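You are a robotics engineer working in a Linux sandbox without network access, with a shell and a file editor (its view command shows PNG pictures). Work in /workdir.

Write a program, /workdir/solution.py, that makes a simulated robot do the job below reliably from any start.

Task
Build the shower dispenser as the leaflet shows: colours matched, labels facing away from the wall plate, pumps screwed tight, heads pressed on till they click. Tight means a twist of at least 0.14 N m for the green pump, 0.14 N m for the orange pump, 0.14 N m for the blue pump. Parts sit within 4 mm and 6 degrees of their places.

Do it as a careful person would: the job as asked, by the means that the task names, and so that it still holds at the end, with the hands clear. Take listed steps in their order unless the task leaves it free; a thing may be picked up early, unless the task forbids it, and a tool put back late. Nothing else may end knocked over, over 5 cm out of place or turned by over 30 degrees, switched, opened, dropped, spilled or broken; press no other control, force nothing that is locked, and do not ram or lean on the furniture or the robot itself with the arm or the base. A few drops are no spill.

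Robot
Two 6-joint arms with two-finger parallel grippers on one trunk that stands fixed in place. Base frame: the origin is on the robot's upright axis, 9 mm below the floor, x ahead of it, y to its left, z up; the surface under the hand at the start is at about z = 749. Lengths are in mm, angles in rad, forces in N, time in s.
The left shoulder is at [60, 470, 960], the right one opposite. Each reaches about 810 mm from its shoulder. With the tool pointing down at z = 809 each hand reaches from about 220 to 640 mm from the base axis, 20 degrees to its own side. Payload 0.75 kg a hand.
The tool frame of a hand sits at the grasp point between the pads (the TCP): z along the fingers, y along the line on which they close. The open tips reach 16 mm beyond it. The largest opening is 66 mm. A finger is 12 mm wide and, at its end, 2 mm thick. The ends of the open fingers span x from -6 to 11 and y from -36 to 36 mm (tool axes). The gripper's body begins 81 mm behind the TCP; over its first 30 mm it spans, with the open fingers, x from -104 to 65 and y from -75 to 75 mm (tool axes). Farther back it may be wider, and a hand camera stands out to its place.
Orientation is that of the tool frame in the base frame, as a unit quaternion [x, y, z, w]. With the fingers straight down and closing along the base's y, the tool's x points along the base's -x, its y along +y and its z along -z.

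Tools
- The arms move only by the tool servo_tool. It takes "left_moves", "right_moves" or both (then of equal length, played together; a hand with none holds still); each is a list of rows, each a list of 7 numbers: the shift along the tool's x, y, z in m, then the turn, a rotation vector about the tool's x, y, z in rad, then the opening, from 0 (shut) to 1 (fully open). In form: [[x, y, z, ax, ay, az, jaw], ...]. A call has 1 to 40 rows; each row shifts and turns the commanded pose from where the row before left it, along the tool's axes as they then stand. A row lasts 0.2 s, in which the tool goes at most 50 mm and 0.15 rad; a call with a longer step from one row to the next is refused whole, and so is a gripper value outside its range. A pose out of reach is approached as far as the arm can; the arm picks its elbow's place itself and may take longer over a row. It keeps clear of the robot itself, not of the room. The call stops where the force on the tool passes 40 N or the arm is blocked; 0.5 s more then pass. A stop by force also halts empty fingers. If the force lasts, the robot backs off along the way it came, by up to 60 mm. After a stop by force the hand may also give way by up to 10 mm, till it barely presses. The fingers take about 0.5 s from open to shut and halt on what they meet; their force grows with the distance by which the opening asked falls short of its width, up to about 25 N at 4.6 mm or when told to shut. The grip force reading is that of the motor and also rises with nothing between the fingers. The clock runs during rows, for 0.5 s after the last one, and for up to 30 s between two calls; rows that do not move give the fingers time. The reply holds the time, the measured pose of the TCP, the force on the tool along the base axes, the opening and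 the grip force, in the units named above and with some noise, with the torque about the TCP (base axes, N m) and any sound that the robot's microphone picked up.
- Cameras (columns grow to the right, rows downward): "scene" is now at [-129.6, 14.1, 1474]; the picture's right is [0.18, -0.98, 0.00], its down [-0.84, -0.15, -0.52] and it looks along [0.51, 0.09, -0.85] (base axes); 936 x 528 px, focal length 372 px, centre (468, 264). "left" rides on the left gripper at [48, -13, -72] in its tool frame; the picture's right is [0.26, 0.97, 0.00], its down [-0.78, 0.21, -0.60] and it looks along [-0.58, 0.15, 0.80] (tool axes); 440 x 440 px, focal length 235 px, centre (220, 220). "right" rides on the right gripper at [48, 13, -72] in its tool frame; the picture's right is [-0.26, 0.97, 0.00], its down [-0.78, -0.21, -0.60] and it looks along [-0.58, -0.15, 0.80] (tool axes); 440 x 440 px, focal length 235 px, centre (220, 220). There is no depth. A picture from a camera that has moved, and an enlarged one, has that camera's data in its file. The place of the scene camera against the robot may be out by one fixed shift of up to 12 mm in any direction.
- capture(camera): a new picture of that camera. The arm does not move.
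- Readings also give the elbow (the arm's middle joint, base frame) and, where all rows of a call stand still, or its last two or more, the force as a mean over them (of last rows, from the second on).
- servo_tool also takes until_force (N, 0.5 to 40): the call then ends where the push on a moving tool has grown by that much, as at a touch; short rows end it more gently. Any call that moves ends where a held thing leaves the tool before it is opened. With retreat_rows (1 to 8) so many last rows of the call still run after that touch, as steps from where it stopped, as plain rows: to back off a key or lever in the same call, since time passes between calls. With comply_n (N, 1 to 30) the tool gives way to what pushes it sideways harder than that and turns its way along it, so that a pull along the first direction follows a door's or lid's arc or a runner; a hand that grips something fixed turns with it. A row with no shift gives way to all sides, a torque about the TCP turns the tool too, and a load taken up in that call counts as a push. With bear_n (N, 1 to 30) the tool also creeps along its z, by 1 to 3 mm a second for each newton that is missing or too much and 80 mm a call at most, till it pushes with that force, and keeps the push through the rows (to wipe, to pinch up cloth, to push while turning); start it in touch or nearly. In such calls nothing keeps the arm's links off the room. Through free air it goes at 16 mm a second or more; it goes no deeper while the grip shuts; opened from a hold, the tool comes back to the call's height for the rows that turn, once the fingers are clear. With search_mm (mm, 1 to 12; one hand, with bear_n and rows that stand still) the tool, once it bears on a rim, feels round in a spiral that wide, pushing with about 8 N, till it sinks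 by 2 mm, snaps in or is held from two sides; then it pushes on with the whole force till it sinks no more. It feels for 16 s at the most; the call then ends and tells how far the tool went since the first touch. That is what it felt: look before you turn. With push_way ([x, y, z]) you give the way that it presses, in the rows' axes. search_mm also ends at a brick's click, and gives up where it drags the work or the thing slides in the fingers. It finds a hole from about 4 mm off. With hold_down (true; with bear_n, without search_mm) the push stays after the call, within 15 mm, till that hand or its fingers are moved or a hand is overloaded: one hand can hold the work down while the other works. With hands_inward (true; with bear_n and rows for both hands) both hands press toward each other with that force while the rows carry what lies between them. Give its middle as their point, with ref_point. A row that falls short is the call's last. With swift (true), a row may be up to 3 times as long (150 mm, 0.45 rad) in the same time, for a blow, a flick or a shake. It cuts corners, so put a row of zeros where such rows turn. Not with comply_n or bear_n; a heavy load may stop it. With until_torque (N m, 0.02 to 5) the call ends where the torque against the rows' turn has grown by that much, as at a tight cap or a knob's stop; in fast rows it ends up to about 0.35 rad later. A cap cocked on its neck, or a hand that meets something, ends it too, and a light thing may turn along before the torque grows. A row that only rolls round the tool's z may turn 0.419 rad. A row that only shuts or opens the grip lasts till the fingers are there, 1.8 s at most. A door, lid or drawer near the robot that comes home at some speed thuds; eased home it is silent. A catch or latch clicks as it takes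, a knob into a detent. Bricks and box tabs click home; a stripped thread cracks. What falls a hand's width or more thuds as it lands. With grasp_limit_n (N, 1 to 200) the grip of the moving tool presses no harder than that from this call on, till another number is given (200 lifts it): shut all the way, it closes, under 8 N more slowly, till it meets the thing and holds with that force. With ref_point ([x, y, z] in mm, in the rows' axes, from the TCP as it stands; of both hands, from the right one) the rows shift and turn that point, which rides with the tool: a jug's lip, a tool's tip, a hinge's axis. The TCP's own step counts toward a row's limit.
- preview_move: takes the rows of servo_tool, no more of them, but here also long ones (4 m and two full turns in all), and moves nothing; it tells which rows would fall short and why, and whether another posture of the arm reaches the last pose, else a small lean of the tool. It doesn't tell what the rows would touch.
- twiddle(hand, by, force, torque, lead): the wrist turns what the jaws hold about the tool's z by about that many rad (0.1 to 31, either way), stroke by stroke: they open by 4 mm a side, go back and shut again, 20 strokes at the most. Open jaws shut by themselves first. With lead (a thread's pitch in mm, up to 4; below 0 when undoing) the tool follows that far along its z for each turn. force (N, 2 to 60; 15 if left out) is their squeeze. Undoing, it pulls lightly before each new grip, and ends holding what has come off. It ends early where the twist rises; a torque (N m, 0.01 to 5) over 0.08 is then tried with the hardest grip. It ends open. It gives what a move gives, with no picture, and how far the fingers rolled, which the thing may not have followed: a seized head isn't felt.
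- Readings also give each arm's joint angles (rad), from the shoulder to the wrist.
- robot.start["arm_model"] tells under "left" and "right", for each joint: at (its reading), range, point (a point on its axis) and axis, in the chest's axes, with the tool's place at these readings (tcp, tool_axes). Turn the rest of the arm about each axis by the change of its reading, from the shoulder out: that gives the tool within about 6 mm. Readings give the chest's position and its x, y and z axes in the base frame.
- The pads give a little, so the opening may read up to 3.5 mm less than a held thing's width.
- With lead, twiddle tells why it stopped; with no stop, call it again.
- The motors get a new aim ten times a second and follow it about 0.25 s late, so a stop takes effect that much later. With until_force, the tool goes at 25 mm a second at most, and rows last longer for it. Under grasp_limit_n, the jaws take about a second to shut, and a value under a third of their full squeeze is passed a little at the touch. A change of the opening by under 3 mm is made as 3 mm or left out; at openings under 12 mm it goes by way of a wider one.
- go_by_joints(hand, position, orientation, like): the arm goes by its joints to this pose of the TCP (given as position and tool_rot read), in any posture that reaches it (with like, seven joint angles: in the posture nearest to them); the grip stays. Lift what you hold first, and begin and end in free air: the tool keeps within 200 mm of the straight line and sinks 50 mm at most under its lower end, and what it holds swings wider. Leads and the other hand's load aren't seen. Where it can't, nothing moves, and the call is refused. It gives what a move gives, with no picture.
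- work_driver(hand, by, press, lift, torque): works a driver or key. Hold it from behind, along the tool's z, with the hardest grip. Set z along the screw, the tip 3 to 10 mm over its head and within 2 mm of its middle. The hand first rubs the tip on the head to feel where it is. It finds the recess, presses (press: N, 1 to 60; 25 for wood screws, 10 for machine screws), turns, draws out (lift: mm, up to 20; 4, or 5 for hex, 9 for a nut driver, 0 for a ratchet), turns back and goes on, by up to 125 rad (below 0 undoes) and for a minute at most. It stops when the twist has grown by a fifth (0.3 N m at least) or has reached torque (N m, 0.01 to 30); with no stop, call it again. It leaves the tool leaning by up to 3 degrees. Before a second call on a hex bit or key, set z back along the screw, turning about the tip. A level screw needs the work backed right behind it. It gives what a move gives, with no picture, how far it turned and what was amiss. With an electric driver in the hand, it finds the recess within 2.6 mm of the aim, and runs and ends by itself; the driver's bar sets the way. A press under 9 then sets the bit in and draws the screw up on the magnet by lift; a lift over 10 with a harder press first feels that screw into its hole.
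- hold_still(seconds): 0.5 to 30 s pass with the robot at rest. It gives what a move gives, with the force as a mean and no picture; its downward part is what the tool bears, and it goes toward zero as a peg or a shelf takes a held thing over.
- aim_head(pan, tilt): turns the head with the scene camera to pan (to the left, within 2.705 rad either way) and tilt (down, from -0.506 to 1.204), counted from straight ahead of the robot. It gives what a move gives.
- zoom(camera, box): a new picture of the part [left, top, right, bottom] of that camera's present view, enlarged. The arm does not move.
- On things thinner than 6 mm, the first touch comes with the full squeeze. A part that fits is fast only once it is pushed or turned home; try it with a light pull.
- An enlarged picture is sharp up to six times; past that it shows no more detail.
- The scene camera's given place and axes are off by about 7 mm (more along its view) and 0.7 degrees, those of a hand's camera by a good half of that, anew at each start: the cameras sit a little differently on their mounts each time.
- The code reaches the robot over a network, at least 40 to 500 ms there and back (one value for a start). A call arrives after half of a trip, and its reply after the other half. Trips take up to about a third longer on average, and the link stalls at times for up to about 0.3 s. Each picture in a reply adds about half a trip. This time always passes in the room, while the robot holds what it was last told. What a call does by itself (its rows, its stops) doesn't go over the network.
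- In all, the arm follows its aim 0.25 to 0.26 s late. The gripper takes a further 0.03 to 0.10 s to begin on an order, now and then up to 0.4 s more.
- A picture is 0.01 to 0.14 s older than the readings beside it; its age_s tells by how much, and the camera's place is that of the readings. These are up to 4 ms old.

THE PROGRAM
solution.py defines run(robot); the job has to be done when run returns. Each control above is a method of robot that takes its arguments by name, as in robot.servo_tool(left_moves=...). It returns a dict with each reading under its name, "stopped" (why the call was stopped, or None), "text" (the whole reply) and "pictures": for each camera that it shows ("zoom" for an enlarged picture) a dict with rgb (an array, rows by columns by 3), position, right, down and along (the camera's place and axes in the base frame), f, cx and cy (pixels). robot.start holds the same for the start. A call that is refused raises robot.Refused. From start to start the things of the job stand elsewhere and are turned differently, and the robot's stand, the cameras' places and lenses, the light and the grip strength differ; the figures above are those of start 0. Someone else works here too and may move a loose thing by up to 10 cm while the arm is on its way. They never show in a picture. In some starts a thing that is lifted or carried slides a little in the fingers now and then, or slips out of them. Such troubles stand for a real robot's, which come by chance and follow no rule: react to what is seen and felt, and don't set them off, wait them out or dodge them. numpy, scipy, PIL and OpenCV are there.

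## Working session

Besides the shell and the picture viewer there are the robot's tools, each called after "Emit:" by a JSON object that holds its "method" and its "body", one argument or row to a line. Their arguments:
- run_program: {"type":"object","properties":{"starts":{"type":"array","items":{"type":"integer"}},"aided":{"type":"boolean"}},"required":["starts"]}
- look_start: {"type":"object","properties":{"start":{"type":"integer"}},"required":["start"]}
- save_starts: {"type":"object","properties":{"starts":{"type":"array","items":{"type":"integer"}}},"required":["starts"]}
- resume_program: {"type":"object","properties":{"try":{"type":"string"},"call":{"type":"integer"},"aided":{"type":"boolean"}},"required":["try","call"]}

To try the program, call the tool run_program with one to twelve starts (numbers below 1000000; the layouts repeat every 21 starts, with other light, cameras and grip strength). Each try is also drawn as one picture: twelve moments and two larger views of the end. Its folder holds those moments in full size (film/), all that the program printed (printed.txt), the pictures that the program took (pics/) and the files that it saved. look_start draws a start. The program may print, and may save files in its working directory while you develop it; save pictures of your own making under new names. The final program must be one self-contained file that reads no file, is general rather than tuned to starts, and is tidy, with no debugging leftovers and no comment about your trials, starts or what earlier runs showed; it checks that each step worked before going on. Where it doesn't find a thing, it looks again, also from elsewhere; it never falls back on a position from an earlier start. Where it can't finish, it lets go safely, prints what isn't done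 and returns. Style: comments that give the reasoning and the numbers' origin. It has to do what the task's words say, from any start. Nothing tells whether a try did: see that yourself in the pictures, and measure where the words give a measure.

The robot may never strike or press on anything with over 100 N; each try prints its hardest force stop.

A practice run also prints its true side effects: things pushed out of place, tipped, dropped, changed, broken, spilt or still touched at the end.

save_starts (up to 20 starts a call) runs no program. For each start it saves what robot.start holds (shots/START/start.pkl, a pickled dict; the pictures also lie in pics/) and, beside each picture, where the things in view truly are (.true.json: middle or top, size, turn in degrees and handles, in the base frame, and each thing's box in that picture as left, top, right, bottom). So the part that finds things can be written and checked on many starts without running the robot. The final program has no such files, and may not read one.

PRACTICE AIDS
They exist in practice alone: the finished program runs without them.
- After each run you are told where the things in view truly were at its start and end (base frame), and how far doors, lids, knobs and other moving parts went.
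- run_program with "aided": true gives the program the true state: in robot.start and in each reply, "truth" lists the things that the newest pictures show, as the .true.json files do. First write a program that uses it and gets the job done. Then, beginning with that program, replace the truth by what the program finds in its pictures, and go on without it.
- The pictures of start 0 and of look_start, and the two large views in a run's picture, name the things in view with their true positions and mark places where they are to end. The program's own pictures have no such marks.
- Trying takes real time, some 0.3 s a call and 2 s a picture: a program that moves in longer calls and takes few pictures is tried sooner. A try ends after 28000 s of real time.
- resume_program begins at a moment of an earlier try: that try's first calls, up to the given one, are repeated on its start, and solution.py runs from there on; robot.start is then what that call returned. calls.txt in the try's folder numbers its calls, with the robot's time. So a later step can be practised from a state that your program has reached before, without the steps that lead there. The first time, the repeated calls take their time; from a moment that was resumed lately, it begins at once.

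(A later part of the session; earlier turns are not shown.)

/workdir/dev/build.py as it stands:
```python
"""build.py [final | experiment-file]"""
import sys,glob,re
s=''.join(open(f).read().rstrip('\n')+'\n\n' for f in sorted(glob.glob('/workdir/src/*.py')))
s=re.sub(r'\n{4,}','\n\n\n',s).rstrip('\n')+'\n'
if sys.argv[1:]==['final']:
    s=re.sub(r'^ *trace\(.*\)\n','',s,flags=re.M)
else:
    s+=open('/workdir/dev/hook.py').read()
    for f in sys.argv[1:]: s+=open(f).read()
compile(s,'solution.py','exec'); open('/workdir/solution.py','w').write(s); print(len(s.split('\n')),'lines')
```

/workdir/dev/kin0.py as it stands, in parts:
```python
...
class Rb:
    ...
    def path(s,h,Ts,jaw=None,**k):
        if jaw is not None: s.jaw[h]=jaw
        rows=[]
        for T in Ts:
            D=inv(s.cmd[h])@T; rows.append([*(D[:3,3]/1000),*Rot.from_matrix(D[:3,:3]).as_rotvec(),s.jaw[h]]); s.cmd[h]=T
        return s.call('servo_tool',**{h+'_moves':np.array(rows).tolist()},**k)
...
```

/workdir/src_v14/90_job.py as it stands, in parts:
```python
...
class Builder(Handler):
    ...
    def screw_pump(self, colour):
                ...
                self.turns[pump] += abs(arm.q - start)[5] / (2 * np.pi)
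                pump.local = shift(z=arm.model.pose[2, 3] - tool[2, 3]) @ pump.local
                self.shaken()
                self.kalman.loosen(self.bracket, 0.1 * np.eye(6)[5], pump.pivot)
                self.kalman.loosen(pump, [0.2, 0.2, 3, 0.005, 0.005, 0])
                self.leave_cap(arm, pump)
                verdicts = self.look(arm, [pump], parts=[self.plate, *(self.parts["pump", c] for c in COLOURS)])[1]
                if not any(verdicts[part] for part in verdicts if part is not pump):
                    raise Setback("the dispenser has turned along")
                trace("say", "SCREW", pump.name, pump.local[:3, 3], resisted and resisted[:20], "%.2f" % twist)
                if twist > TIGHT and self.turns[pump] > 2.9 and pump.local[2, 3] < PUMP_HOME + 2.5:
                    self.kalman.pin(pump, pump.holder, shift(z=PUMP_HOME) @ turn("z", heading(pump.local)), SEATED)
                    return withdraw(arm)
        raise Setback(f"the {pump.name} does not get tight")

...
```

```bash
cd /workdir && rm -rf runs/10[4-9]_*/{bal,pics,film,log.pkl} && cp -r src src_v15 && python3 dev/build.py final && cp solution.py dev/final_v15.py && awk 'length>125' solution.py | wc -l; grep -nE "trace|pickle|open\(|imwrite|truth|debug" solution.py; python3 -m pyflakes solution.py 2>&1 | head; diff dev/final_v13.py solution.py
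```

```text
2828 lines
0
1263:                doubt += np.outer(sight, sight) * (camera_doubt[:3, :3].trace() + sigma[2] ** 2)
python3.13: No module named pyflakes
454,455c454,455
<     """Which rays meet a box's flat face nearly edge on, where it mirrors its surroundings and loses its colour."""
<     return (face < 3) & (abs((rays * T.T[face % 3, :3]).sum(-1)) < 0.2)
---
>     """Which rays meet a box's flat face at under 19 degrees, where it mirrors its surroundings and loses its colour."""
>     return (face < 3) & (abs((rays * T.T[face % 3, :3]).sum(-1)) < np.sin(np.radians(19)))
938c938
<               Part(kalman, "bracket", METAL, bracket_shape()),
---
>               Part(kalman, "bracket", METAL, bracket_shape(), [np.eye(4), turn("x", -np.pi / 2)]),  # or on its back
964a965,966
> SWUNG = 0.3  # a part that turns farther than this in the fingers has to be searched for, and taken anew
> HALF_HOLD = 16.0  # the fingers hold 32 mm of the wall plate
1281,1282c1283,1285
<     def find_swung(self, camera, picture, part):
<         """Searches for a held part swung far round the line on which the fingers close, and enters it in the map."""
---
>     def find_slipped(self, camera, picture, part):
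>         """Searches for a held part that has swung far round the line on which the fingers close, or for
>         the bracket that has slid down between them, and enters it in the map."""
1284,1286c1287,1294
<         root, swings = part.stirred(pivot, SLIPPED), (-1.3, -0.9, -0.5, 0.5, 0.9, 1.3)
<         guesses = [view @ pivot @ turn("y", swing) @ inverse(pivot) @ part.pose for swing in swings]
<         fit = max((Fit(picture, part.shape, guess, root @ root.T, others) for guess in guesses),
---
>         root, slides = part.stirred(pivot, SLIPPED), part.kind == "bracket"
>         if slides:
>             if Fit(picture, part.shape, view @ part.pose, np.diag(STILL) ** 2, others).quality > UNSPOILT * GOOD_FIT:
>                 return False
>             slips = [shift(z=-depth) for depth in (0, 18, 28)]
>         else:
>             slips = [pivot @ turn("y", swing) @ inverse(pivot) for swing in (-1.3, -0.9, -0.5, 0.5, 0.9, 1.3)]
>         fit = max((Fit(picture, part.shape, view @ slip @ part.pose, root @ root.T, others) for slip in slips),
1288c1296,1298
<         if fit.seen <= 100 or fit.quality < UNSPOILT * GOOD_FIT or lean(inverse(view @ part.pose) @ fit.pose) < 0.3:
---
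>         change, gripped = inverse(view @ part.pose) @ fit.pose, (inverse(part.pose) @ pivot)[:3, 3]
>         slid = slides and np.linalg.norm(carry(change, gripped) - gripped) > HALF_HOLD
>         if fit.seen <= 100 or fit.quality < UNSPOILT * GOOD_FIT or not (slid or lean(change) > SWUNG):
1792c1802
<             for rest in self.part.rests:
---
>             for rest in self.part.rests[:1] if self.part.kind == "bracket" else self.part.rests:
1968a1979
>             part.known &= part.long  # a small part may be under another, which it is not to keep from being taken
2105a2117
>                     seen = self.confirm(arm, part)
2107c2119
<                     grasp.cost += 4
---
>                     grasp.cost += 4  # another grasp comes with another way there and another view
2109d2120
<                 seen = self.confirm(arm, part)
2135a2147,2150
>         # A bracket that has slid half way out is put back before it falls.
>         if part.kind == "bracket" and np.linalg.norm(carry(part.local, grasp.tool[:3, 3])) > HALF_HOLD:
>             self.set_down(arm, Place(self.table, inverse(self.table.pose) @ arm.taken_at @ inverse(grasp.tool)))
>             raise Setback("the bracket has slid in the fingers")
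2140,2141c2155,2160
<         if not verdicts[part] and part.long and self.sight.find_swung(arm.camera, picture, part):
<             raise Setback(f"the {part.name} has swung round in the fingers")
---
>         # The bracket's upright edges fit fairly well even when it has slid down, so a fair fit proves nothing.
>         expected, in_doubt = part.local, part.kind == "bracket" or part.long and not verdicts[part]
>         if in_doubt and self.sight.find_slipped(arm.camera, picture, part):
>             if lean(inverse(expected) @ part.local) > SWUNG:
>                 raise Setback(f"the {part.name} has swung round in the fingers")
>             verdicts[part] = True
```

Emit:
{"method": "run_program", "body": {
  "starts": [261,262,263,264,265,266,267,268,269,270]
}}

```text
start 261: the program ran to its end; ended at 1325 s after 747 calls; force stops 0; side effects: none; picture: runs/110_start261/film.png
truly, at the start (base frame, mm): dispenser bracket middle [551.0, 82.0, 768.0], turned 180.0 degrees; shampoo bottle middle [608.0, 496.0, 806.0], turned 97.0 degrees; green collar middle [434.0, 155.0, 738.0], turned -160.0 degrees; conditioner bottle middle [380.0, 426.0, 806.0], turned 124.0 degrees; orange collar middle [652.0, 247.0, 738.0], turned -30.0 degrees; body wash bottle middle [565.0, 283.0, 806.0], turned -1.0 degrees; blue collar middle [603.0, 348.0, 738.0], turned 4.0 degrees; neck plate middle [333.0, 225.0, 741.0], turned 95.0 degrees; green pump middle [500.0, -466.0, 746.0], turned 29.0 degrees; green pump head middle [487.0, -111.0, 742.0], turned -25.0 degrees; orange pump middle [326.0, -68.0, 745.0], turned -156.0 degrees; orange pump head middle [357.0, -410.0, 742.0], turned -38.0 degrees; blue pump middle [350.0, -293.0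, 745.0], turned 177.0 degrees; blue pump head middle [470.0, -316.0, 742.0], turned -16.0 degrees
truly, at the end (base frame, mm): dispenser bracket middle [332.0, 145.0, 768.0], turned 88.0 degrees; shampoo bottle middle [331.0, 70.0, 810.0], turned 88.0 degrees; green collar middle [331.0, 70.0, 861.0], turned -85.0 degrees; conditioner bottle middle [334.0, 145.0, 810.0], turned 87.0 degrees; orange collar middle [334.0, 145.0, 861.0], turned 87.0 degrees; body wash bottle middle [336.0, 220.0, 810.0], turned 87.0 degrees; blue collar middle [337.0, 220.0, 861.0], turned 88.0 degrees; neck plate middle [334.0, 145.0, 848.0], turned -92.0 degrees; green pump middle [331.0, 70.0, 831.0], turned -52.0 degrees; green pump head middle [343.0, 70.0, 906.0], turned 88.0 degrees; orange pump middle [334.0, 145.0, 831.0], turned 165.0 degrees; orange pump head middle [345.0, 145.0, 906.0], turned 89.0 degrees; blue pump middle [336.0, 220.0, 830.0], turned 60.0 degrees; blue pump head middle [348.0, 220.0, 906.0], turned 89.0 degrees
The dispenser is built.

start 262: the program ran to its end; ended at 1363 s after 814 calls; force stops 0; side effects: none; picture: runs/110_start262/film.png
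truly, at the start (base frame, mm): dispenser bracket middle [521.0, -9.0, 767.0], turned 95.0 degrees; shampoo bottle middle [400.0, 151.0, 805.0], turned -11.0 degrees; green collar middle [317.0, 305.0, 737.0], turned 167.0 degrees; conditioner bottle middle [349.0, 54.0, 805.0], turned 67.0 degrees; orange collar middle [574.0, 252.0, 737.0], turned -3.0 degrees; body wash bottle middle [428.0, -76.0, 805.0], turned 161.0 degrees; blue collar middle [445.0, 238.0, 737.0], turned 145.0 degrees; neck plate middle [328.0, -253.0, 740.0], turned -172.0 degrees; green pump middle [386.0, -411.0, 744.0], turned 162.0 degrees; green pump head middle [295.0, -367.0, 741.0], turned 145.0 degrees; orange pump middle [306.0, -542.0, 745.0], turned -81.0 degrees; orange pump head middle [422.0, -595.0, 741.0], turned -94.0 degrees; blue pump middle [590.0, -264.0, 744.0], turned 127.0 degrees; blue pump head middle [562.0, -404.0, 741.0], turned -174.0 degrees
truly, at the end (base frame, mm): dispenser bracket middle [313.0, -167.0, 767.0], turned 88.0 degrees; shampoo bottle middle [313.0, -243.0, 809.0], turned 87.0 degrees; green collar middle [313.0, -242.0, 860.0], turned 97.0 degrees; conditioner bottle middle [315.0, -167.0, 809.0], turned 87.0 degrees; orange collar middle [315.0, -166.0, 860.0], turned -106.0 degrees; body wash bottle middle [318.0, -92.0, 809.0], turned 87.0 degrees; blue collar middle [318.0, -92.0, 860.0], turned -167.0 degrees; neck plate middle [315.0, -167.0, 847.0], turned -92.0 degrees; green pump middle [313.0, -243.0, 830.0], turned -121.0 degrees; green pump head middle [324.0, -243.0, 905.0], turned 89.0 degrees; orange pump middle [315.0, -167.0, 830.0], turned 101.0 degrees; orange pump head middle [327.0, -168.0, 905.0], turned 88.0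 degrees; blue pump middle [318.0, -92.0, 829.0], turned 36.0 degrees; blue pump head middle [329.0, -93.0, 905.0], turned 89.0 degrees
Trying to stand the bracket within reach: the bracket has moved
The dispenser is built.

start 263: the program ran to its end; ended at 1519 s after 897 calls; force stops 0; side effects: none; picture: runs/110_start263/film.png
truly, at the start (base frame, mm): dispenser bracket middle [509.0, 55.0, 780.0], turned 166.0 degrees; shampoo bottle middle [623.0, 208.0, 818.0], turned 62.0 degrees; green collar middle [497.0, 457.0, 750.0], turned -26.0 degrees; conditioner bottle middle [668.0, 327.0, 818.0], turned -9.0 degrees; orange collar middle [498.0, 332.0, 750.0], turned -116.0 degrees; body wash bottle middle [445.0, 241.0, 818.0], turned -67.0 degrees; blue collar middle [390.0, 334.0, 750.0], turned -44.0 degrees; neck plate middle [323.0, 82.0, 753.0], turned -96.0 degrees; green pump middle [601.0, -432.0, 757.0], turned -141.0 degrees; green pump head middle [466.0, -427.0, 754.0], turned 164.0 degrees; orange pump middle [439.0, -170.0, 757.0], turned 139.0 degrees; orange pump head middle [492.0, -177.0, 754.0], turned -86.0 degrees; blue pump middle [406.0, -177.0, 757.0], turned 118.0 degrees; blue pump head middle [614.0, -82.0, 754.0], turned 18.0 degrees
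truly, at the end (base frame, mm): dispenser bracket middle [321.0, 124.0, 780.0], turned -93.0 degrees; shampoo bottle middle [323.0, 199.0, 822.0], turned -93.0 degrees; green collar middle [322.0, 199.0, 873.0], turned 57.0 degrees; conditioner bottle middle [319.0, 124.0, 822.0], turned -93.0 degrees; orange collar middle [318.0, 123.0, 873.0], turned 86.0 degrees; body wash bottle middle [315.0, 49.0, 822.0], turned -95.0 degrees; blue collar middle [315.0, 49.0, 873.0], turned 123.0 degrees; neck plate middle [318.0, 123.0, 860.0], turned -93.0 degrees; green pump middle [323.0, 199.0, 842.0], turned -164.0 degrees; green pump head middle [311.0, 200.0, 918.0], turned -93.0 degrees; orange pump middle [319.0, 124.0, 842.0], turned 92.0 degrees; orange pump head middle [307.0, 124.0, 918.0], turned -91.0 degrees; blue pump middle [315.0, 49.0, 843.0], turned -31.0 degrees; blue pump head middle [303.0, 49.0, 918.0], turned -93.0 degrees
The dispenser is built.

start 264: the program ran to its end; ended at 1647 s after 953 calls; force stops 0; side effects: none; picture: runs/110_start264/film.png
truly, at the start (base frame, mm): dispenser bracket middle [394.0, -108.0, 774.0], turned 67.0 degrees; shampoo bottle middle [391.0, 265.0, 812.0], turned -160.0 degrees; green collar middle [272.0, -9.0, 744.0], turned -71.0 degrees; conditioner bottle middle [517.0, 200.0, 812.0], turned 155.0 degrees; orange collar middle [601.0, 355.0, 744.0], turned -54.0 degrees; body wash bottle middle [431.0, 358.0, 812.0], turned 133.0 degrees; blue collar middle [632.0, 267.0, 744.0], turned 5.0 degrees; neck plate middle [555.0, -110.0, 747.0], turned 82.0 degrees; green pump middle [516.0, -198.0, 758.0], turned 169.0 degrees; green pump head middle [574.0, -412.0, 748.0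], turned 117.0 degrees; orange pump middle [316.0, -469.0, 751.0], turned 144.0 degrees; orange pump head middle [284.0, -128.0, 748.0], turned -87.0 degrees; blue pump middle [271.0, -178.0, 751.0], turned -179.0 degrees; blue pump head middle [264.0, -217.0, 748.0], turned 139.0 degrees
truly, at the end (base frame, mm): dispenser bracket middle [324.0, 103.0, 774.0], turned 74.0 degrees; shampoo bottle middle [305.0, 30.0, 816.0], turned 74.0 degrees; green collar middle [305.0, 30.0, 867.0], turned -27.0 degrees; conditioner bottle middle [326.0, 101.0, 816.0], turned 74.0 degrees; orange collar middle [326.0, 102.0, 867.0], turned -110.0 degrees; body wash bottle middle [347.0, 174.0, 816.0], turned 72.0 degrees; blue collar middle [348.0, 174.0, 867.0], turned 77.0 degrees; neck plate middle [326.0, 102.0, 854.0], turned 74.0 degrees; green pump middle [305.0, 30.0, 837.0], turned -145.0 degrees; green pump head middle [316.0, 27.0, 912.0], turned 74.0 degrees; orange pump middle [326.0, 101.0, 836.0], turned 6.0 degrees; orange pump head middle [337.0, 98.0, 912.0], turned 74.0 degrees; blue pump middle [347.0, 174.0, 837.0], turned -48.0 degrees; blue pump head middle [358.0, 171.0, 912.0], turned 73.0 degrees
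Trying to stand the bracket within reach: the green collar has moved
Trying to put the neck plate on: the right arm was stopped: stopped in row 7 (right hand): the held thing left the tool; the commanded pose is now the measured one
Trying to put the blue pump in: the right arm was stopped: stopped in row 12 (right hand): the held thing left the tool; the commanded pose is now the measured one
Trying to put the blue pump in: the blue pump has moved
Trying to screw the green pump tight: the dispenser has turned along
The dispenser is built.

start 265: the program ran to its end; ended at 1390 s after 866 calls; force stops 0; side effects: none; picture: runs/110_start265/film.png
truly, at the start (base frame, mm): dispenser bracket middle [552.0, -339.0, 784.0], turned -96.0 degrees; shampoo bottle middle [597.0, -40.0, 822.0], turned 37.0 degrees; green collar middle [481.0, -92.0, 754.0], turned -70.0 degrees; conditioner bottle middle [371.0, 232.0, 822.0], turned 115.0 degrees; orange collar middle [614.0, 55.0, 754.0], turned -22.0 degrees; body wash bottle middle [699.0, 185.0, 822.0], turned -17.0 degrees; blue collar middle [522.0, 362.0, 754.0], turned 71.0 degrees; neck plate middle [388.0, -39.0, 757.0], turned -95.0 degrees; green pump middle [303.0, -410.0, 761.0], turned -66.0 degrees; green pump head middle [265.0, -400.0, 758.0], turned -152.0 degrees; orange pump middle [383.0, -256.0, 762.0], turned -68.0 degrees; orange pump head middle [651.0, -455.0, 758.0], turned -126.0 degrees; blue pump middle [280.0, -309.0, 761.0], turned 19.0 degrees; blue pump head middle [278.0, -246.0, 758.0], turned 157.0 degrees
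truly, at the end (base frame, mm): dispenser bracket middle [366.0, -120.0, 784.0], turned 118.0 degrees; shampoo bottle middle [404.0, -185.0, 826.0], turned 117.0 degrees; green collar middle [404.0, -184.0, 877.0], turned -59.0 degrees; conditioner bottle middle [368.0, -119.0, 826.0], turned 117.0 degrees; orange collar middle [369.0, -119.0, 877.0], turned -56.0 degrees; body wash bottle middle [333.0, -53.0, 826.0], turned 117.0 degrees; blue collar middle [333.0, -53.0, 877.0], turned -27.0 degrees; neck plate middle [368.0, -118.0, 864.0], turned -62.0 degrees; green pump middle [404.0, -185.0, 847.0], turned 49.0 degrees; green pump head middle [414.0, -179.0, 922.0], turned 120.0 degrees; orange pump middle [368.0, -119.0, 847.0], turned 162.0 degrees; orange pump head middle [378.0, -113.0, 922.0], turned 119.0 degrees; blue pump middle [333.0, -53.0, 847.0], turned -151.0 degrees; blue pump head middle [343.0, -47.0, 922.0], turned 118.0 degrees
Trying to screw the green pump tight: the dispenser has turned along
The dispenser is built.

start 266: the program ran to its end; ended at 1561 s after 900 calls; force stops 0; side effects: none; picture: runs/110_start266/film.png
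truly, at the start (base frame, mm): dispenser bracket middle [549.0, -133.0, 774.0], turned -80.0 degrees; shampoo bottle middle [712.0, 101.0, 811.0], turned -23.0 degrees; green collar middle [534.0, 96.0, 743.0], turned -74.0 degrees; conditioner bottle middle [599.0, 262.0, 811.0], turned -12.0 degrees; orange collar middle [421.0, 27.0, 743.0], turned -21.0 degrees; body wash bottle middle [632.0, -78.0, 811.0], turned -135.0 degrees; blue collar middle [306.0, 160.0, 743.0], turned -61.0 degrees; neck plate middle [396.0, -140.0, 747.0], turned -78.0 degrees; green pump middle [672.0, -182.0, 751.0], turned -83.0 degrees; green pump head middle [588.0, -318.0, 748.0], turned -153.0 degrees; orange pump middle [382.0, -196.0, 772.0], turned -144.0 degrees; orange pump head middle [479.0, -391.0, 748.0], turned 14.0 degrees; blue pump middle [479.0, -189.0, 762.0], turned 15.0 degrees; blue pump head middle [436.0, -293.0, 748.0], turned 49.0 degrees
truly, at the end (base frame, mm): dispenser bracket middle [441.0, -166.0, 774.0], turned -46.0 degrees; shampoo bottle middle [387.0, -114.0, 815.0], turned -46.0 degrees; green collar middle [388.0, -113.0, 866.0], turned -57.0 degrees; conditioner bottle middle [441.0, -168.0, 815.0], turned -45.0 degrees; orange collar middle [442.0, -167.0, 866.0], turned 66.0 degrees; body wash bottle middle [493.0, -221.0, 815.0], turned -45.0 degrees; blue collar middle [493.0, -221.0, 866.0], turned -155.0 degrees; neck plate middle [441.0, -167.0, 854.0], turned 135.0 degrees; green pump middle [387.0, -114.0, 836.0], turned 151.0 degrees; green pump head middle [379.0, -122.0, 911.0], turned -45.0 degrees; orange pump middle [441.0, -168.0, 836.0], turned -104.0 degrees; orange pump head middle [433.0, -176.0, 911.0], turned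 -45.0 degrees; blue pump middle [493.0, -221.0, 836.0], turned 89.0 degrees; blue pump head middle [485.0, -229.0, 911.0], turned -44.0 degrees
The dispenser is built.

start 267: the program ran to its end; ended at 1793 s after 952 calls; force stops 0; side effects: none; picture: runs/110_start267/film.png
truly, at the start (base frame, mm): dispenser bracket middle [482.0, 63.0, 780.0], turned 85.0 degrees; shampoo bottle middle [377.0, 192.0, 818.0], turned -12.0 degrees; green collar middle [586.0, 175.0, 750.0], turned 76.0 degrees; conditioner bottle middle [517.0, 290.0, 818.0], turned -49.0 degrees; orange collar middle [597.0, 45.0, 750.0], turned 45.0 degrees; body wash bottle middle [413.0, 374.0, 818.0], turned 135.0 degrees; blue collar middle [601.0, 284.0, 750.0], turned -140.0 degrees; neck plate middle [343.0, 21.0, 753.0], turned 66.0 degrees; green pump middle [382.0, -494.0, 757.0], turned 171.0 degrees; green pump head middle [461.0, -231.0, 754.0], turned 14.0 degrees; orange pump middle [457.0, -455.0, 757.0], turned -128.0 degrees; orange pump head middle [647.0, -458.0, 754.0], turned 100.0 degrees; blue pump middle [460.0, -267.0, 757.0], turned -148.0 degrees; blue pump head middle [696.0, -339.0, 754.0], turned 13.0 degrees
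truly, at the end (base frame, mm): dispenser bracket middle [332.0, 122.0, 780.0], turned -91.0 degrees; shampoo bottle middle [331.0, 198.0, 822.0], turned -91.0 degrees; green collar middle [332.0, 197.0, 873.0], turned -18.0 degrees; conditioner bottle middle [330.0, 122.0, 822.0], turned -92.0 degrees; orange collar middle [330.0, 121.0, 873.0], turned -47.0 degrees; body wash bottle middle [329.0, 47.0, 822.0], turned -92.0 degrees; blue collar middle [329.0, 46.0, 873.0], turned 71.0 degrees; neck plate middle [330.0, 122.0, 860.0], turned 89.0 degrees; green pump middle [331.0, 198.0, 842.0], turned 150.0 degrees; green pump head middle [319.0, 198.0, 918.0], turned -91.0 degrees; orange pump middle [330.0, 122.0, 842.0], turned -119.0 degrees; orange pump head middle [318.0, 122.0, 918.0], turned -90.0 degrees; blue pump middle [329.0, 47.0, 842.0], turned -51.0 degrees; blue pump head middle [317.0, 47.0, 918.0], turned -91.0 degrees
Trying to get at the parts: the green bottle has slipped
Trying to press the orange head on: the orange head has slipped
The dispenser is built.

start 268: the program ran to its end; ended at 1469 s after 871 calls; force stops 0; side effects: none; picture: runs/110_start268/film.png
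truly, at the start (base frame, mm): dispenser bracket middle [576.0, -27.0, 766.0], turned -91.0 degrees; shampoo bottle middle [625.0, 304.0, 803.0], turned 147.0 degrees; green collar middle [312.0, 368.0, 735.0], turned -86.0 degrees; conditioner bottle middle [432.0, 460.0, 803.0], turned 134.0 degrees; orange collar middle [555.0, 367.0, 735.0], turned 93.0 degrees; body wash bottle middle [315.0, 505.0, 803.0], turned 156.0 degrees; blue collar middle [312.0, 286.0, 735.0], turned -70.0 degrees; neck plate middle [457.0, 182.0, 739.0], turned -28.0 degrees; green pump middle [675.0, -310.0, 743.0], turned 44.0 degrees; green pump head middle [599.0, -397.0, 740.0], turned -104.0 degrees; orange pump middle [360.0, -90.0, 743.0], turned 129.0 degrees; orange pump head middle [491.0, -91.0, 740.0], turned 0.0 degrees; blue pump middle [681.0, -378.0, 743.0], turned -53.0 degrees; blue pump head middle [412.0, -72.0, 740.0], turned 179.0 degrees
truly, at the end (base frame, mm): dispenser bracket middle [436.0, -322.0, 766.0], turned 104.0 degrees; shampoo bottle middle [457.0, -394.0, 807.0], turned 104.0 degrees; green collar middle [457.0, -394.0, 858.0], turned -25.0 degrees; conditioner bottle middle [438.0, -322.0, 807.0], turned 103.0 degrees; orange collar middle [438.0, -322.0, 858.0], turned 16.0 degrees; body wash bottle middle [420.0, -249.0, 807.0], turned 103.0 degrees; blue collar middle [420.0, -250.0, 858.0], turned 35.0 degrees; neck plate middle [439.0, -322.0, 846.0], turned 104.0 degrees; green pump middle [457.0, -394.0, 828.0], turned -84.0 degrees; green pump head middle [468.0, -391.0, 904.0], turned 104.0 degrees; orange pump middle [438.0, -322.0, 828.0], turned -147.0 degrees; orange pump head middle [449.0, -319.0, 904.0], turned 104.0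 degrees; blue pump middle [420.0, -249.0, 828.0], turned 55.0 degrees; blue pump head middle [431.0, -246.0, 904.0], turned 104.0 degrees
Trying to put the orange collar on: the orange collar has moved
The dispenser is built.

start 269: the program ran to its end; ended at 1296 s after 813 calls; force stops 0; side effects: none; picture: runs/110_start269/film.png
truly, at the start (base frame, mm): dispenser bracket middle [523.0, -156.0, 775.0], turned -103.0 degrees; shampoo bottle middle [551.0, 264.0, 812.0], turned 175.0 degrees; green collar middle [419.0, 224.0, 744.0], turned 150.0 degrees; conditioner bottle middle [657.0, 280.0, 812.0], turned 162.0 degrees; orange collar middle [429.0, 136.0, 744.0], turned -19.0 degrees; body wash bottle middle [725.0, 108.0, 812.0], turned 159.0 degrees; blue collar middle [544.0, 153.0, 744.0], turned 87.0 degrees; neck plate middle [437.0, -70.0, 748.0], turned 92.0 degrees; green pump middle [298.0, -358.0, 752.0], turned 174.0 degrees; orange pump middle [619.0, -84.0, 752.0], turned 59.0 degrees; orange pump head middle [309.0, -530.0, 749.0], turned 44.0 degrees; blue pump middle [305.0, -216.0, 752.0], turned 172.0 degrees; blue pump head middle [621.0, -299.0, 749.0], turned -3.0 degrees
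truly, at the end (base frame, mm): dispenser bracket middle [401.0, -356.0, 775.0], turned 73.0 degrees; shampoo bottle middle [381.0, -427.0, 816.0], turned 73.0 degrees; green collar middle [381.0, -427.0, 867.0], turned 28.0 degrees; conditioner bottle middle [403.0, -356.0, 816.0], turned 72.0 degrees; orange collar middle [403.0, -356.0, 867.0], turned 64.0 degrees; body wash bottle middle [426.0, -284.0, 816.0], turned 73.0 degrees; blue collar middle [425.0, -284.0, 867.0], turned 93.0 degrees; neck plate middle [403.0, -356.0, 855.0], turned -108.0 degrees; green pump middle [381.0, -427.0, 837.0], turned -122.0 degrees; green pump head middle [392.0, -431.0, 913.0], turned 74.0 degrees; orange pump middle [403.0, -356.0, 837.0], turned 22.0 degrees; orange pump head middle [414.0, -359.0, 913.0], turned 74.0 degrees; blue pump middle [426.0, -284.0, 837.0], turned 84.0 degrees; blue pump head middle [436.0, -288.0, 912.0], turned 71.0 degrees
The dispenser is built.

start 270: the program ran to its end; ended at 1769 s after 846 calls; force stops 0; side effects: none; picture: runs/110_start270/film.png
truly, at the start (base frame, mm): dispenser bracket middle [423.0, -58.0, 779.0], turned -107.0 degrees; shampoo bottle middle [329.0, 83.0, 816.0], turned -73.0 degrees; green collar middle [595.0, -18.0, 748.0], turned -96.0 degrees; conditioner bottle middle [628.0, 296.0, 816.0], turned 107.0 degrees; orange collar middle [591.0, 62.0, 748.0], turned 20.0 degrees; body wash bottle middle [433.0, 145.0, 816.0], turned 163.0 degrees; blue collar middle [526.0, 143.0, 748.0], turned -122.0 degrees; neck plate middle [307.0, -107.0, 752.0], turned -96.0 degrees; green pump middle [458.0, -574.0, 755.0], turned 141.0 degrees; green pump head middle [354.0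, -275.0, 753.0], turned 78.0 degrees; orange pump middle [475.0, -119.0, 756.0], turned -131.0 degrees; orange pump head middle [287.0, -273.0, 753.0], turned 95.0 degrees; blue pump middle [499.0, -200.0, 756.0], turned 17.0 degrees; blue pump head middle [481.0, -387.0, 753.0], turned -112.0 degrees
truly, at the end (base frame, mm): dispenser bracket middle [440.0, 282.0, 779.0], turned -15.0 degrees; shampoo bottle middle [367.0, 299.0, 820.0], turned -16.0 degrees; green collar middle [367.0, 300.0, 871.0], turned 156.0 degrees; conditioner bottle middle [439.0, 280.0, 820.0], turned -15.0 degrees; orange collar middle [439.0, 279.0, 871.0], turned 109.0 degrees; body wash bottle middle [511.0, 260.0, 820.0], turned -17.0 degrees; blue collar middle [512.0, 260.0, 871.0], turned -87.0 degrees; neck plate middle [439.0, 280.0, 859.0], turned -15.0 degrees; green pump middle [367.0, 299.0, 841.0], turned 3.0 degrees; green pump head middle [364.0, 288.0, 917.0], turned -15.0 degrees; orange pump middle [439.0, 280.0, 841.0], turned 66.0 degrees; orange pump head middle [436.0, 269.0, 917.0], turned -15.0 degrees; blue pump middle [511.0, 260.0, 841.0], turned 86.0 degrees; blue pump head middle [508.0, 249.0, 916.0], turned -15.0 degrees
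The dispenser is built.
```

View /workdir/runs/110_start264/film.png

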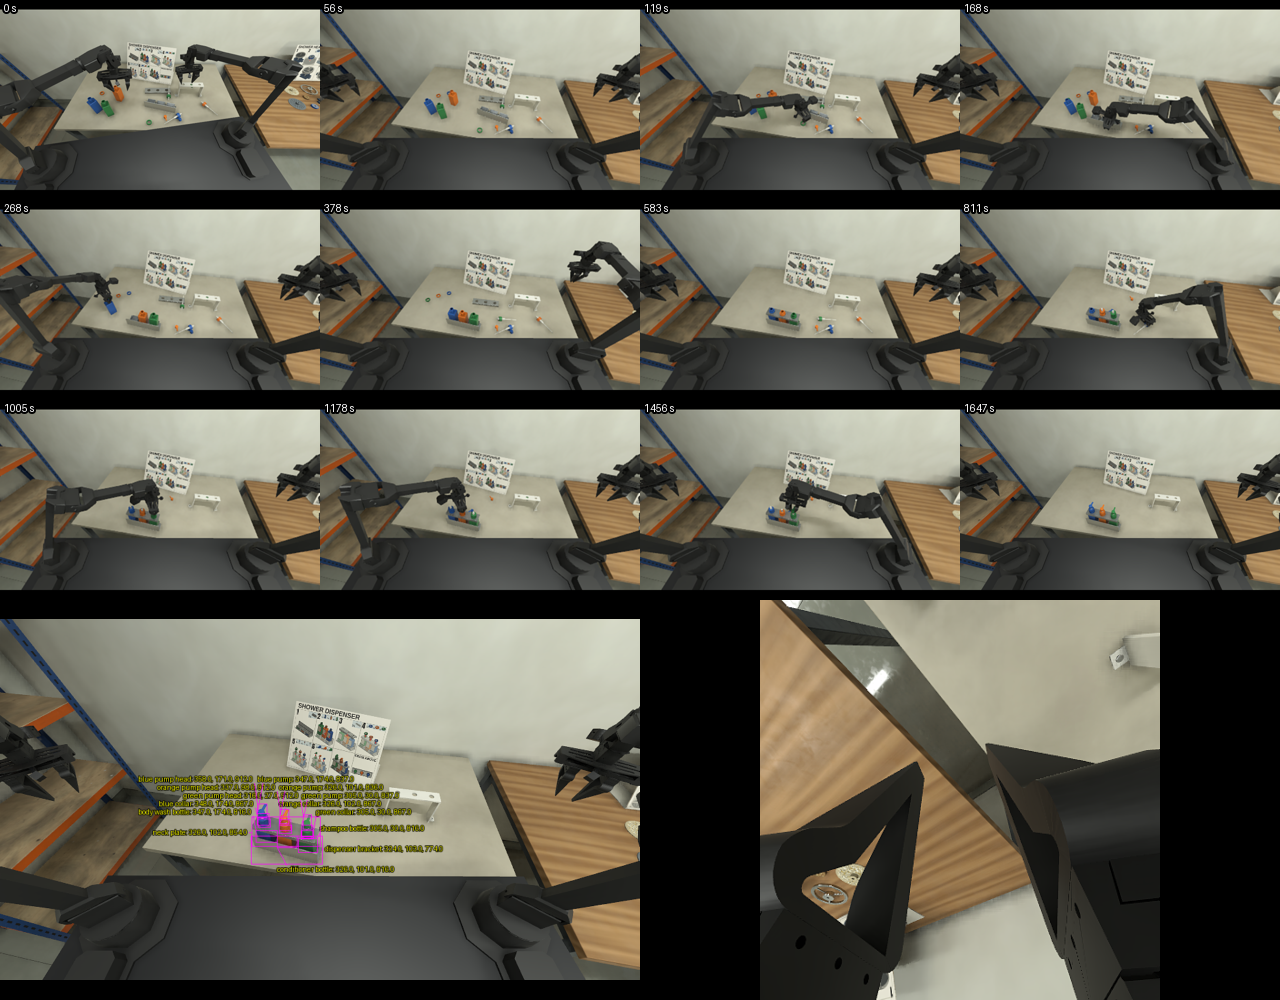

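```bash
cd /workdir && ls runs/110_start265 runs/110_start265/pics | head -20; ls runs/110_start265/pics | wc -l; grep -n aim_head runs/110_start265/calls.txt | awk '{print $1,$2}' | paste -sd' '; grep -n aim_head runs/110_start264/calls.txt | awk '{print $1,$2}' | paste -sd' '; grep -l "turned along" runs/{9,10}*/printed.txt
```

```text
runs/110_start265:
calls.txt
film
film.png
pics
printed.txt
solution.py

runs/110_start265/pics:
000_left.json
000_left.png
000_right.json
000_right.png
000_scene.json
000_scene.png
001_left.json
001_left.png
002_right.json
002_right.png
007_scene.json
546
5:5 10.7
5:5 8.4
runs/100_start224/printed.txt
runs/100_start229/printed.txt
runs/103_start253/printed.txtgrep: runs/9*/printed.txt: No such file or directory
```

```bash
cd /workdir && rm -rf runs/110_*/{pics,film}; for r in 100_start224 100_start229 103_start253; do echo == $r; grep -B14 -A28 "turned along" runs/$r/trace.txt | grep -E "look|SCREW|TWIST|LEAVE|SETBACK" | cut -c1-170; done
```

```text
== 100_start224
572   953   look l br:0.69 pl:0.79 gpu:0.70 opu:0.65 gco:0.31 gco:0.34 oco:0.66 bco:0.45 bpu:0.74 bpu:0.75
574   958   look l br:0.61 pl:0.71 opu:0.80 gco:0.70 oco:0.78 gpu:0.83
582   979   LEAVE 0
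584   981   look l gpu:0.61 pl:0.42 pl:0.43 gpu:0.68 gpu:0.69
588  1013 SETBACK the dispenser has turned along ['screw_pump']
595  1018   look s br:0.56 pl:0.73 gpu:0.78 opu:0.83 bpu:0.82 gco:0.81!26 gco:0.82 oco:0.71!22 oco:0.74 bco:0.66 ghe:0.85 ohe:0.83 bhe:0.87
597  1028   look l br:0.63 pl:0.67 opu:0.72 gco:0.75 oco:0.77 gpu:0.81
605  1049   LEAVE 0
607  1051   look l gpu:0.65 pl:0.73 gpu:0.74 gpu:0.76
607  1051   SCREW green pump [ -0.7  -1.3 133.4] None 0.00
616  1083   LEAVE 0
618  1084   look l gpu:0.69 pl:0.79 gpu:0.75 gpu:0.76
618  1084   SCREW green pump [ -0.8  -1.3 130.5] None 0.00
== 100_start229
524   778   look l br:0.61 pl:0.79 gpu:0.66 opu:0.61 gco:0.29 gco:0.29 oco:0.71 bco:0.51 bpu:0.72 bpu:0.72
526   783   look l br:0.71 pl:0.72 opu:0.75 gco:0.76 oco:0.80 gpu:0.81
534   800   LEAVE 0
536   801   look l gpu:0.49 pl:0.34!16 pl:0.33 gpu:0.75 gpu:0.75
540   832 SETBACK the dispenser has turned along ['screw_pump']
547   838   look s br:0.72 pl:0.79 gpu:0.76 opu:0.81 bpu:0.84!20 gco:0.82 oco:0.81 bco:0.81 ghe:0.82 ohe:0.87 bhe:0.86
549   847   look l br:0.70 pl:0.73 opu:0.80 gco:0.71 oco:0.80 gpu:0.81
558   867   LEAVE 0
560   868   look l gpu:0.56 pl:0.60 gpu:0.78 gpu:0.77
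560   868   SCREW green pump [ -0.2   0.4 134.9] None 0.00
570   900   LEAVE 0
572   901   look l gpu:0.55 pl:0.71 gpu:0.78 gpu:0.78
572   901   SCREW green pump [ -0.2   0.5 132. ] None 0.00
== 103_start253
429   740   look l br:0.70 pl:0.65 opu:0.77 bpu:0.70 gco:0.81 oco:0.77 bco:0.66 gpu:0.82
438   764   LEAVE 0
440   766   look l gpu:0.56 pl:0.39 pl:0.42 opu:0.00 opu:0.01 gpu:0.68 gpu:0.68 LOST ['opu']
444   798 SETBACK the dispenser has turned along ['screw_pump']
451   805   look s gbo:0.42 gbo:0.10 bbo:0.03!31 bbo:0.06 br:0.58 pl:0.81 gpu:0.84 opu:0.82 bpu:0.78 gco:0.77 oco:0.83 bco:0.82 ghe:0.87 ohe:0.87 bhe:0.87 LOST ['bbo']
453   817   look l br:0.78 pl:0.70 opu:0.77 bpu:0.72 gco:0.80 oco:0.78 gpu:0.81
461   838   LEAVE 0
463   840   look l gpu:0.68 pl:0.64 opu:0.61 gpu:0.77 gpu:0.76
463   840   SCREW green pump [ -0.8  -0.7 133. ] None 0.00
472   869   LEAVE 0
474   871   look l gpu:0.68 pl:0.63 gpu:0.77 gpu:0.79
474   871   SCREW green pump [ -0.8  -0.8 130.2] None 0.00
```

```bash
cd /workdir && python3 - <<'E'
import sys; sys.path.insert(0,'dev'); from sub import sub
sub('src/90_job.py','"the dispenser has turned along"','"the dispenser is not seen as it stood, and may have turned along"')
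E
python3 dev/build.py final && cp solution.py dev/final_v16.py && awk 'length>125' solution.py | wc -l; diff dev/final_v15.py solution.py; python3 -c "import solution"; sed -n 1,45p solution.py
```

```text
2828 lines
0
2737c2737
<                     raise Setback("the dispenser has turned along")
---
>                     raise Setback("the dispenser is not seen as it stood, and may have turned along")
"""Builds the shower dispenser in the leaflet's order: bottles, neck plate, collars, pumps, heads.

The parts are located by fitting the outlines of simple solid models to the pictures. One Kalman
filter holds the poses of all parts together with the errors of the arms and cameras, so every
picture also calibrates the robot. A regrasp planner picks the arm and the grasp for each part, and
every step is checked by sight before the next one begins.

Lengths are in mm, angles in rad, forces in N. A pose is a 4 x 4 matrix; a twist is a small change
of pose, as three shifts followed by a rotation vector.
"""
import collections
import contextlib
import functools
import itertools
import operator
import re

import cv2
import numpy as np
from scipy.spatial.transform import Rotation


# ---------------------------------------------------------------------------------------------
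# Geometry
# ---------------------------------------------------------------------------------------------

def pose(rotation, position):
    T = np.eye(4)
    T[:3, :3], T[:3, 3] = rotation, position
    return T


def shift(x=0.0, y=0.0, z=0.0):
    return pose(np.eye(3), (x, y, z))


def turn(axis, angle):
    """The pose that turns about the x, y or z axis."""
    i, j = {"x": (1, 2), "y": (2, 0), "z": (0, 1)}[axis]
    T = np.eye(4)
    T[i, i] = T[j, j] = np.cos(angle)
    T[j, i] = np.sin(angle)
    T[i, j] = -T[j, i]
    return T
```

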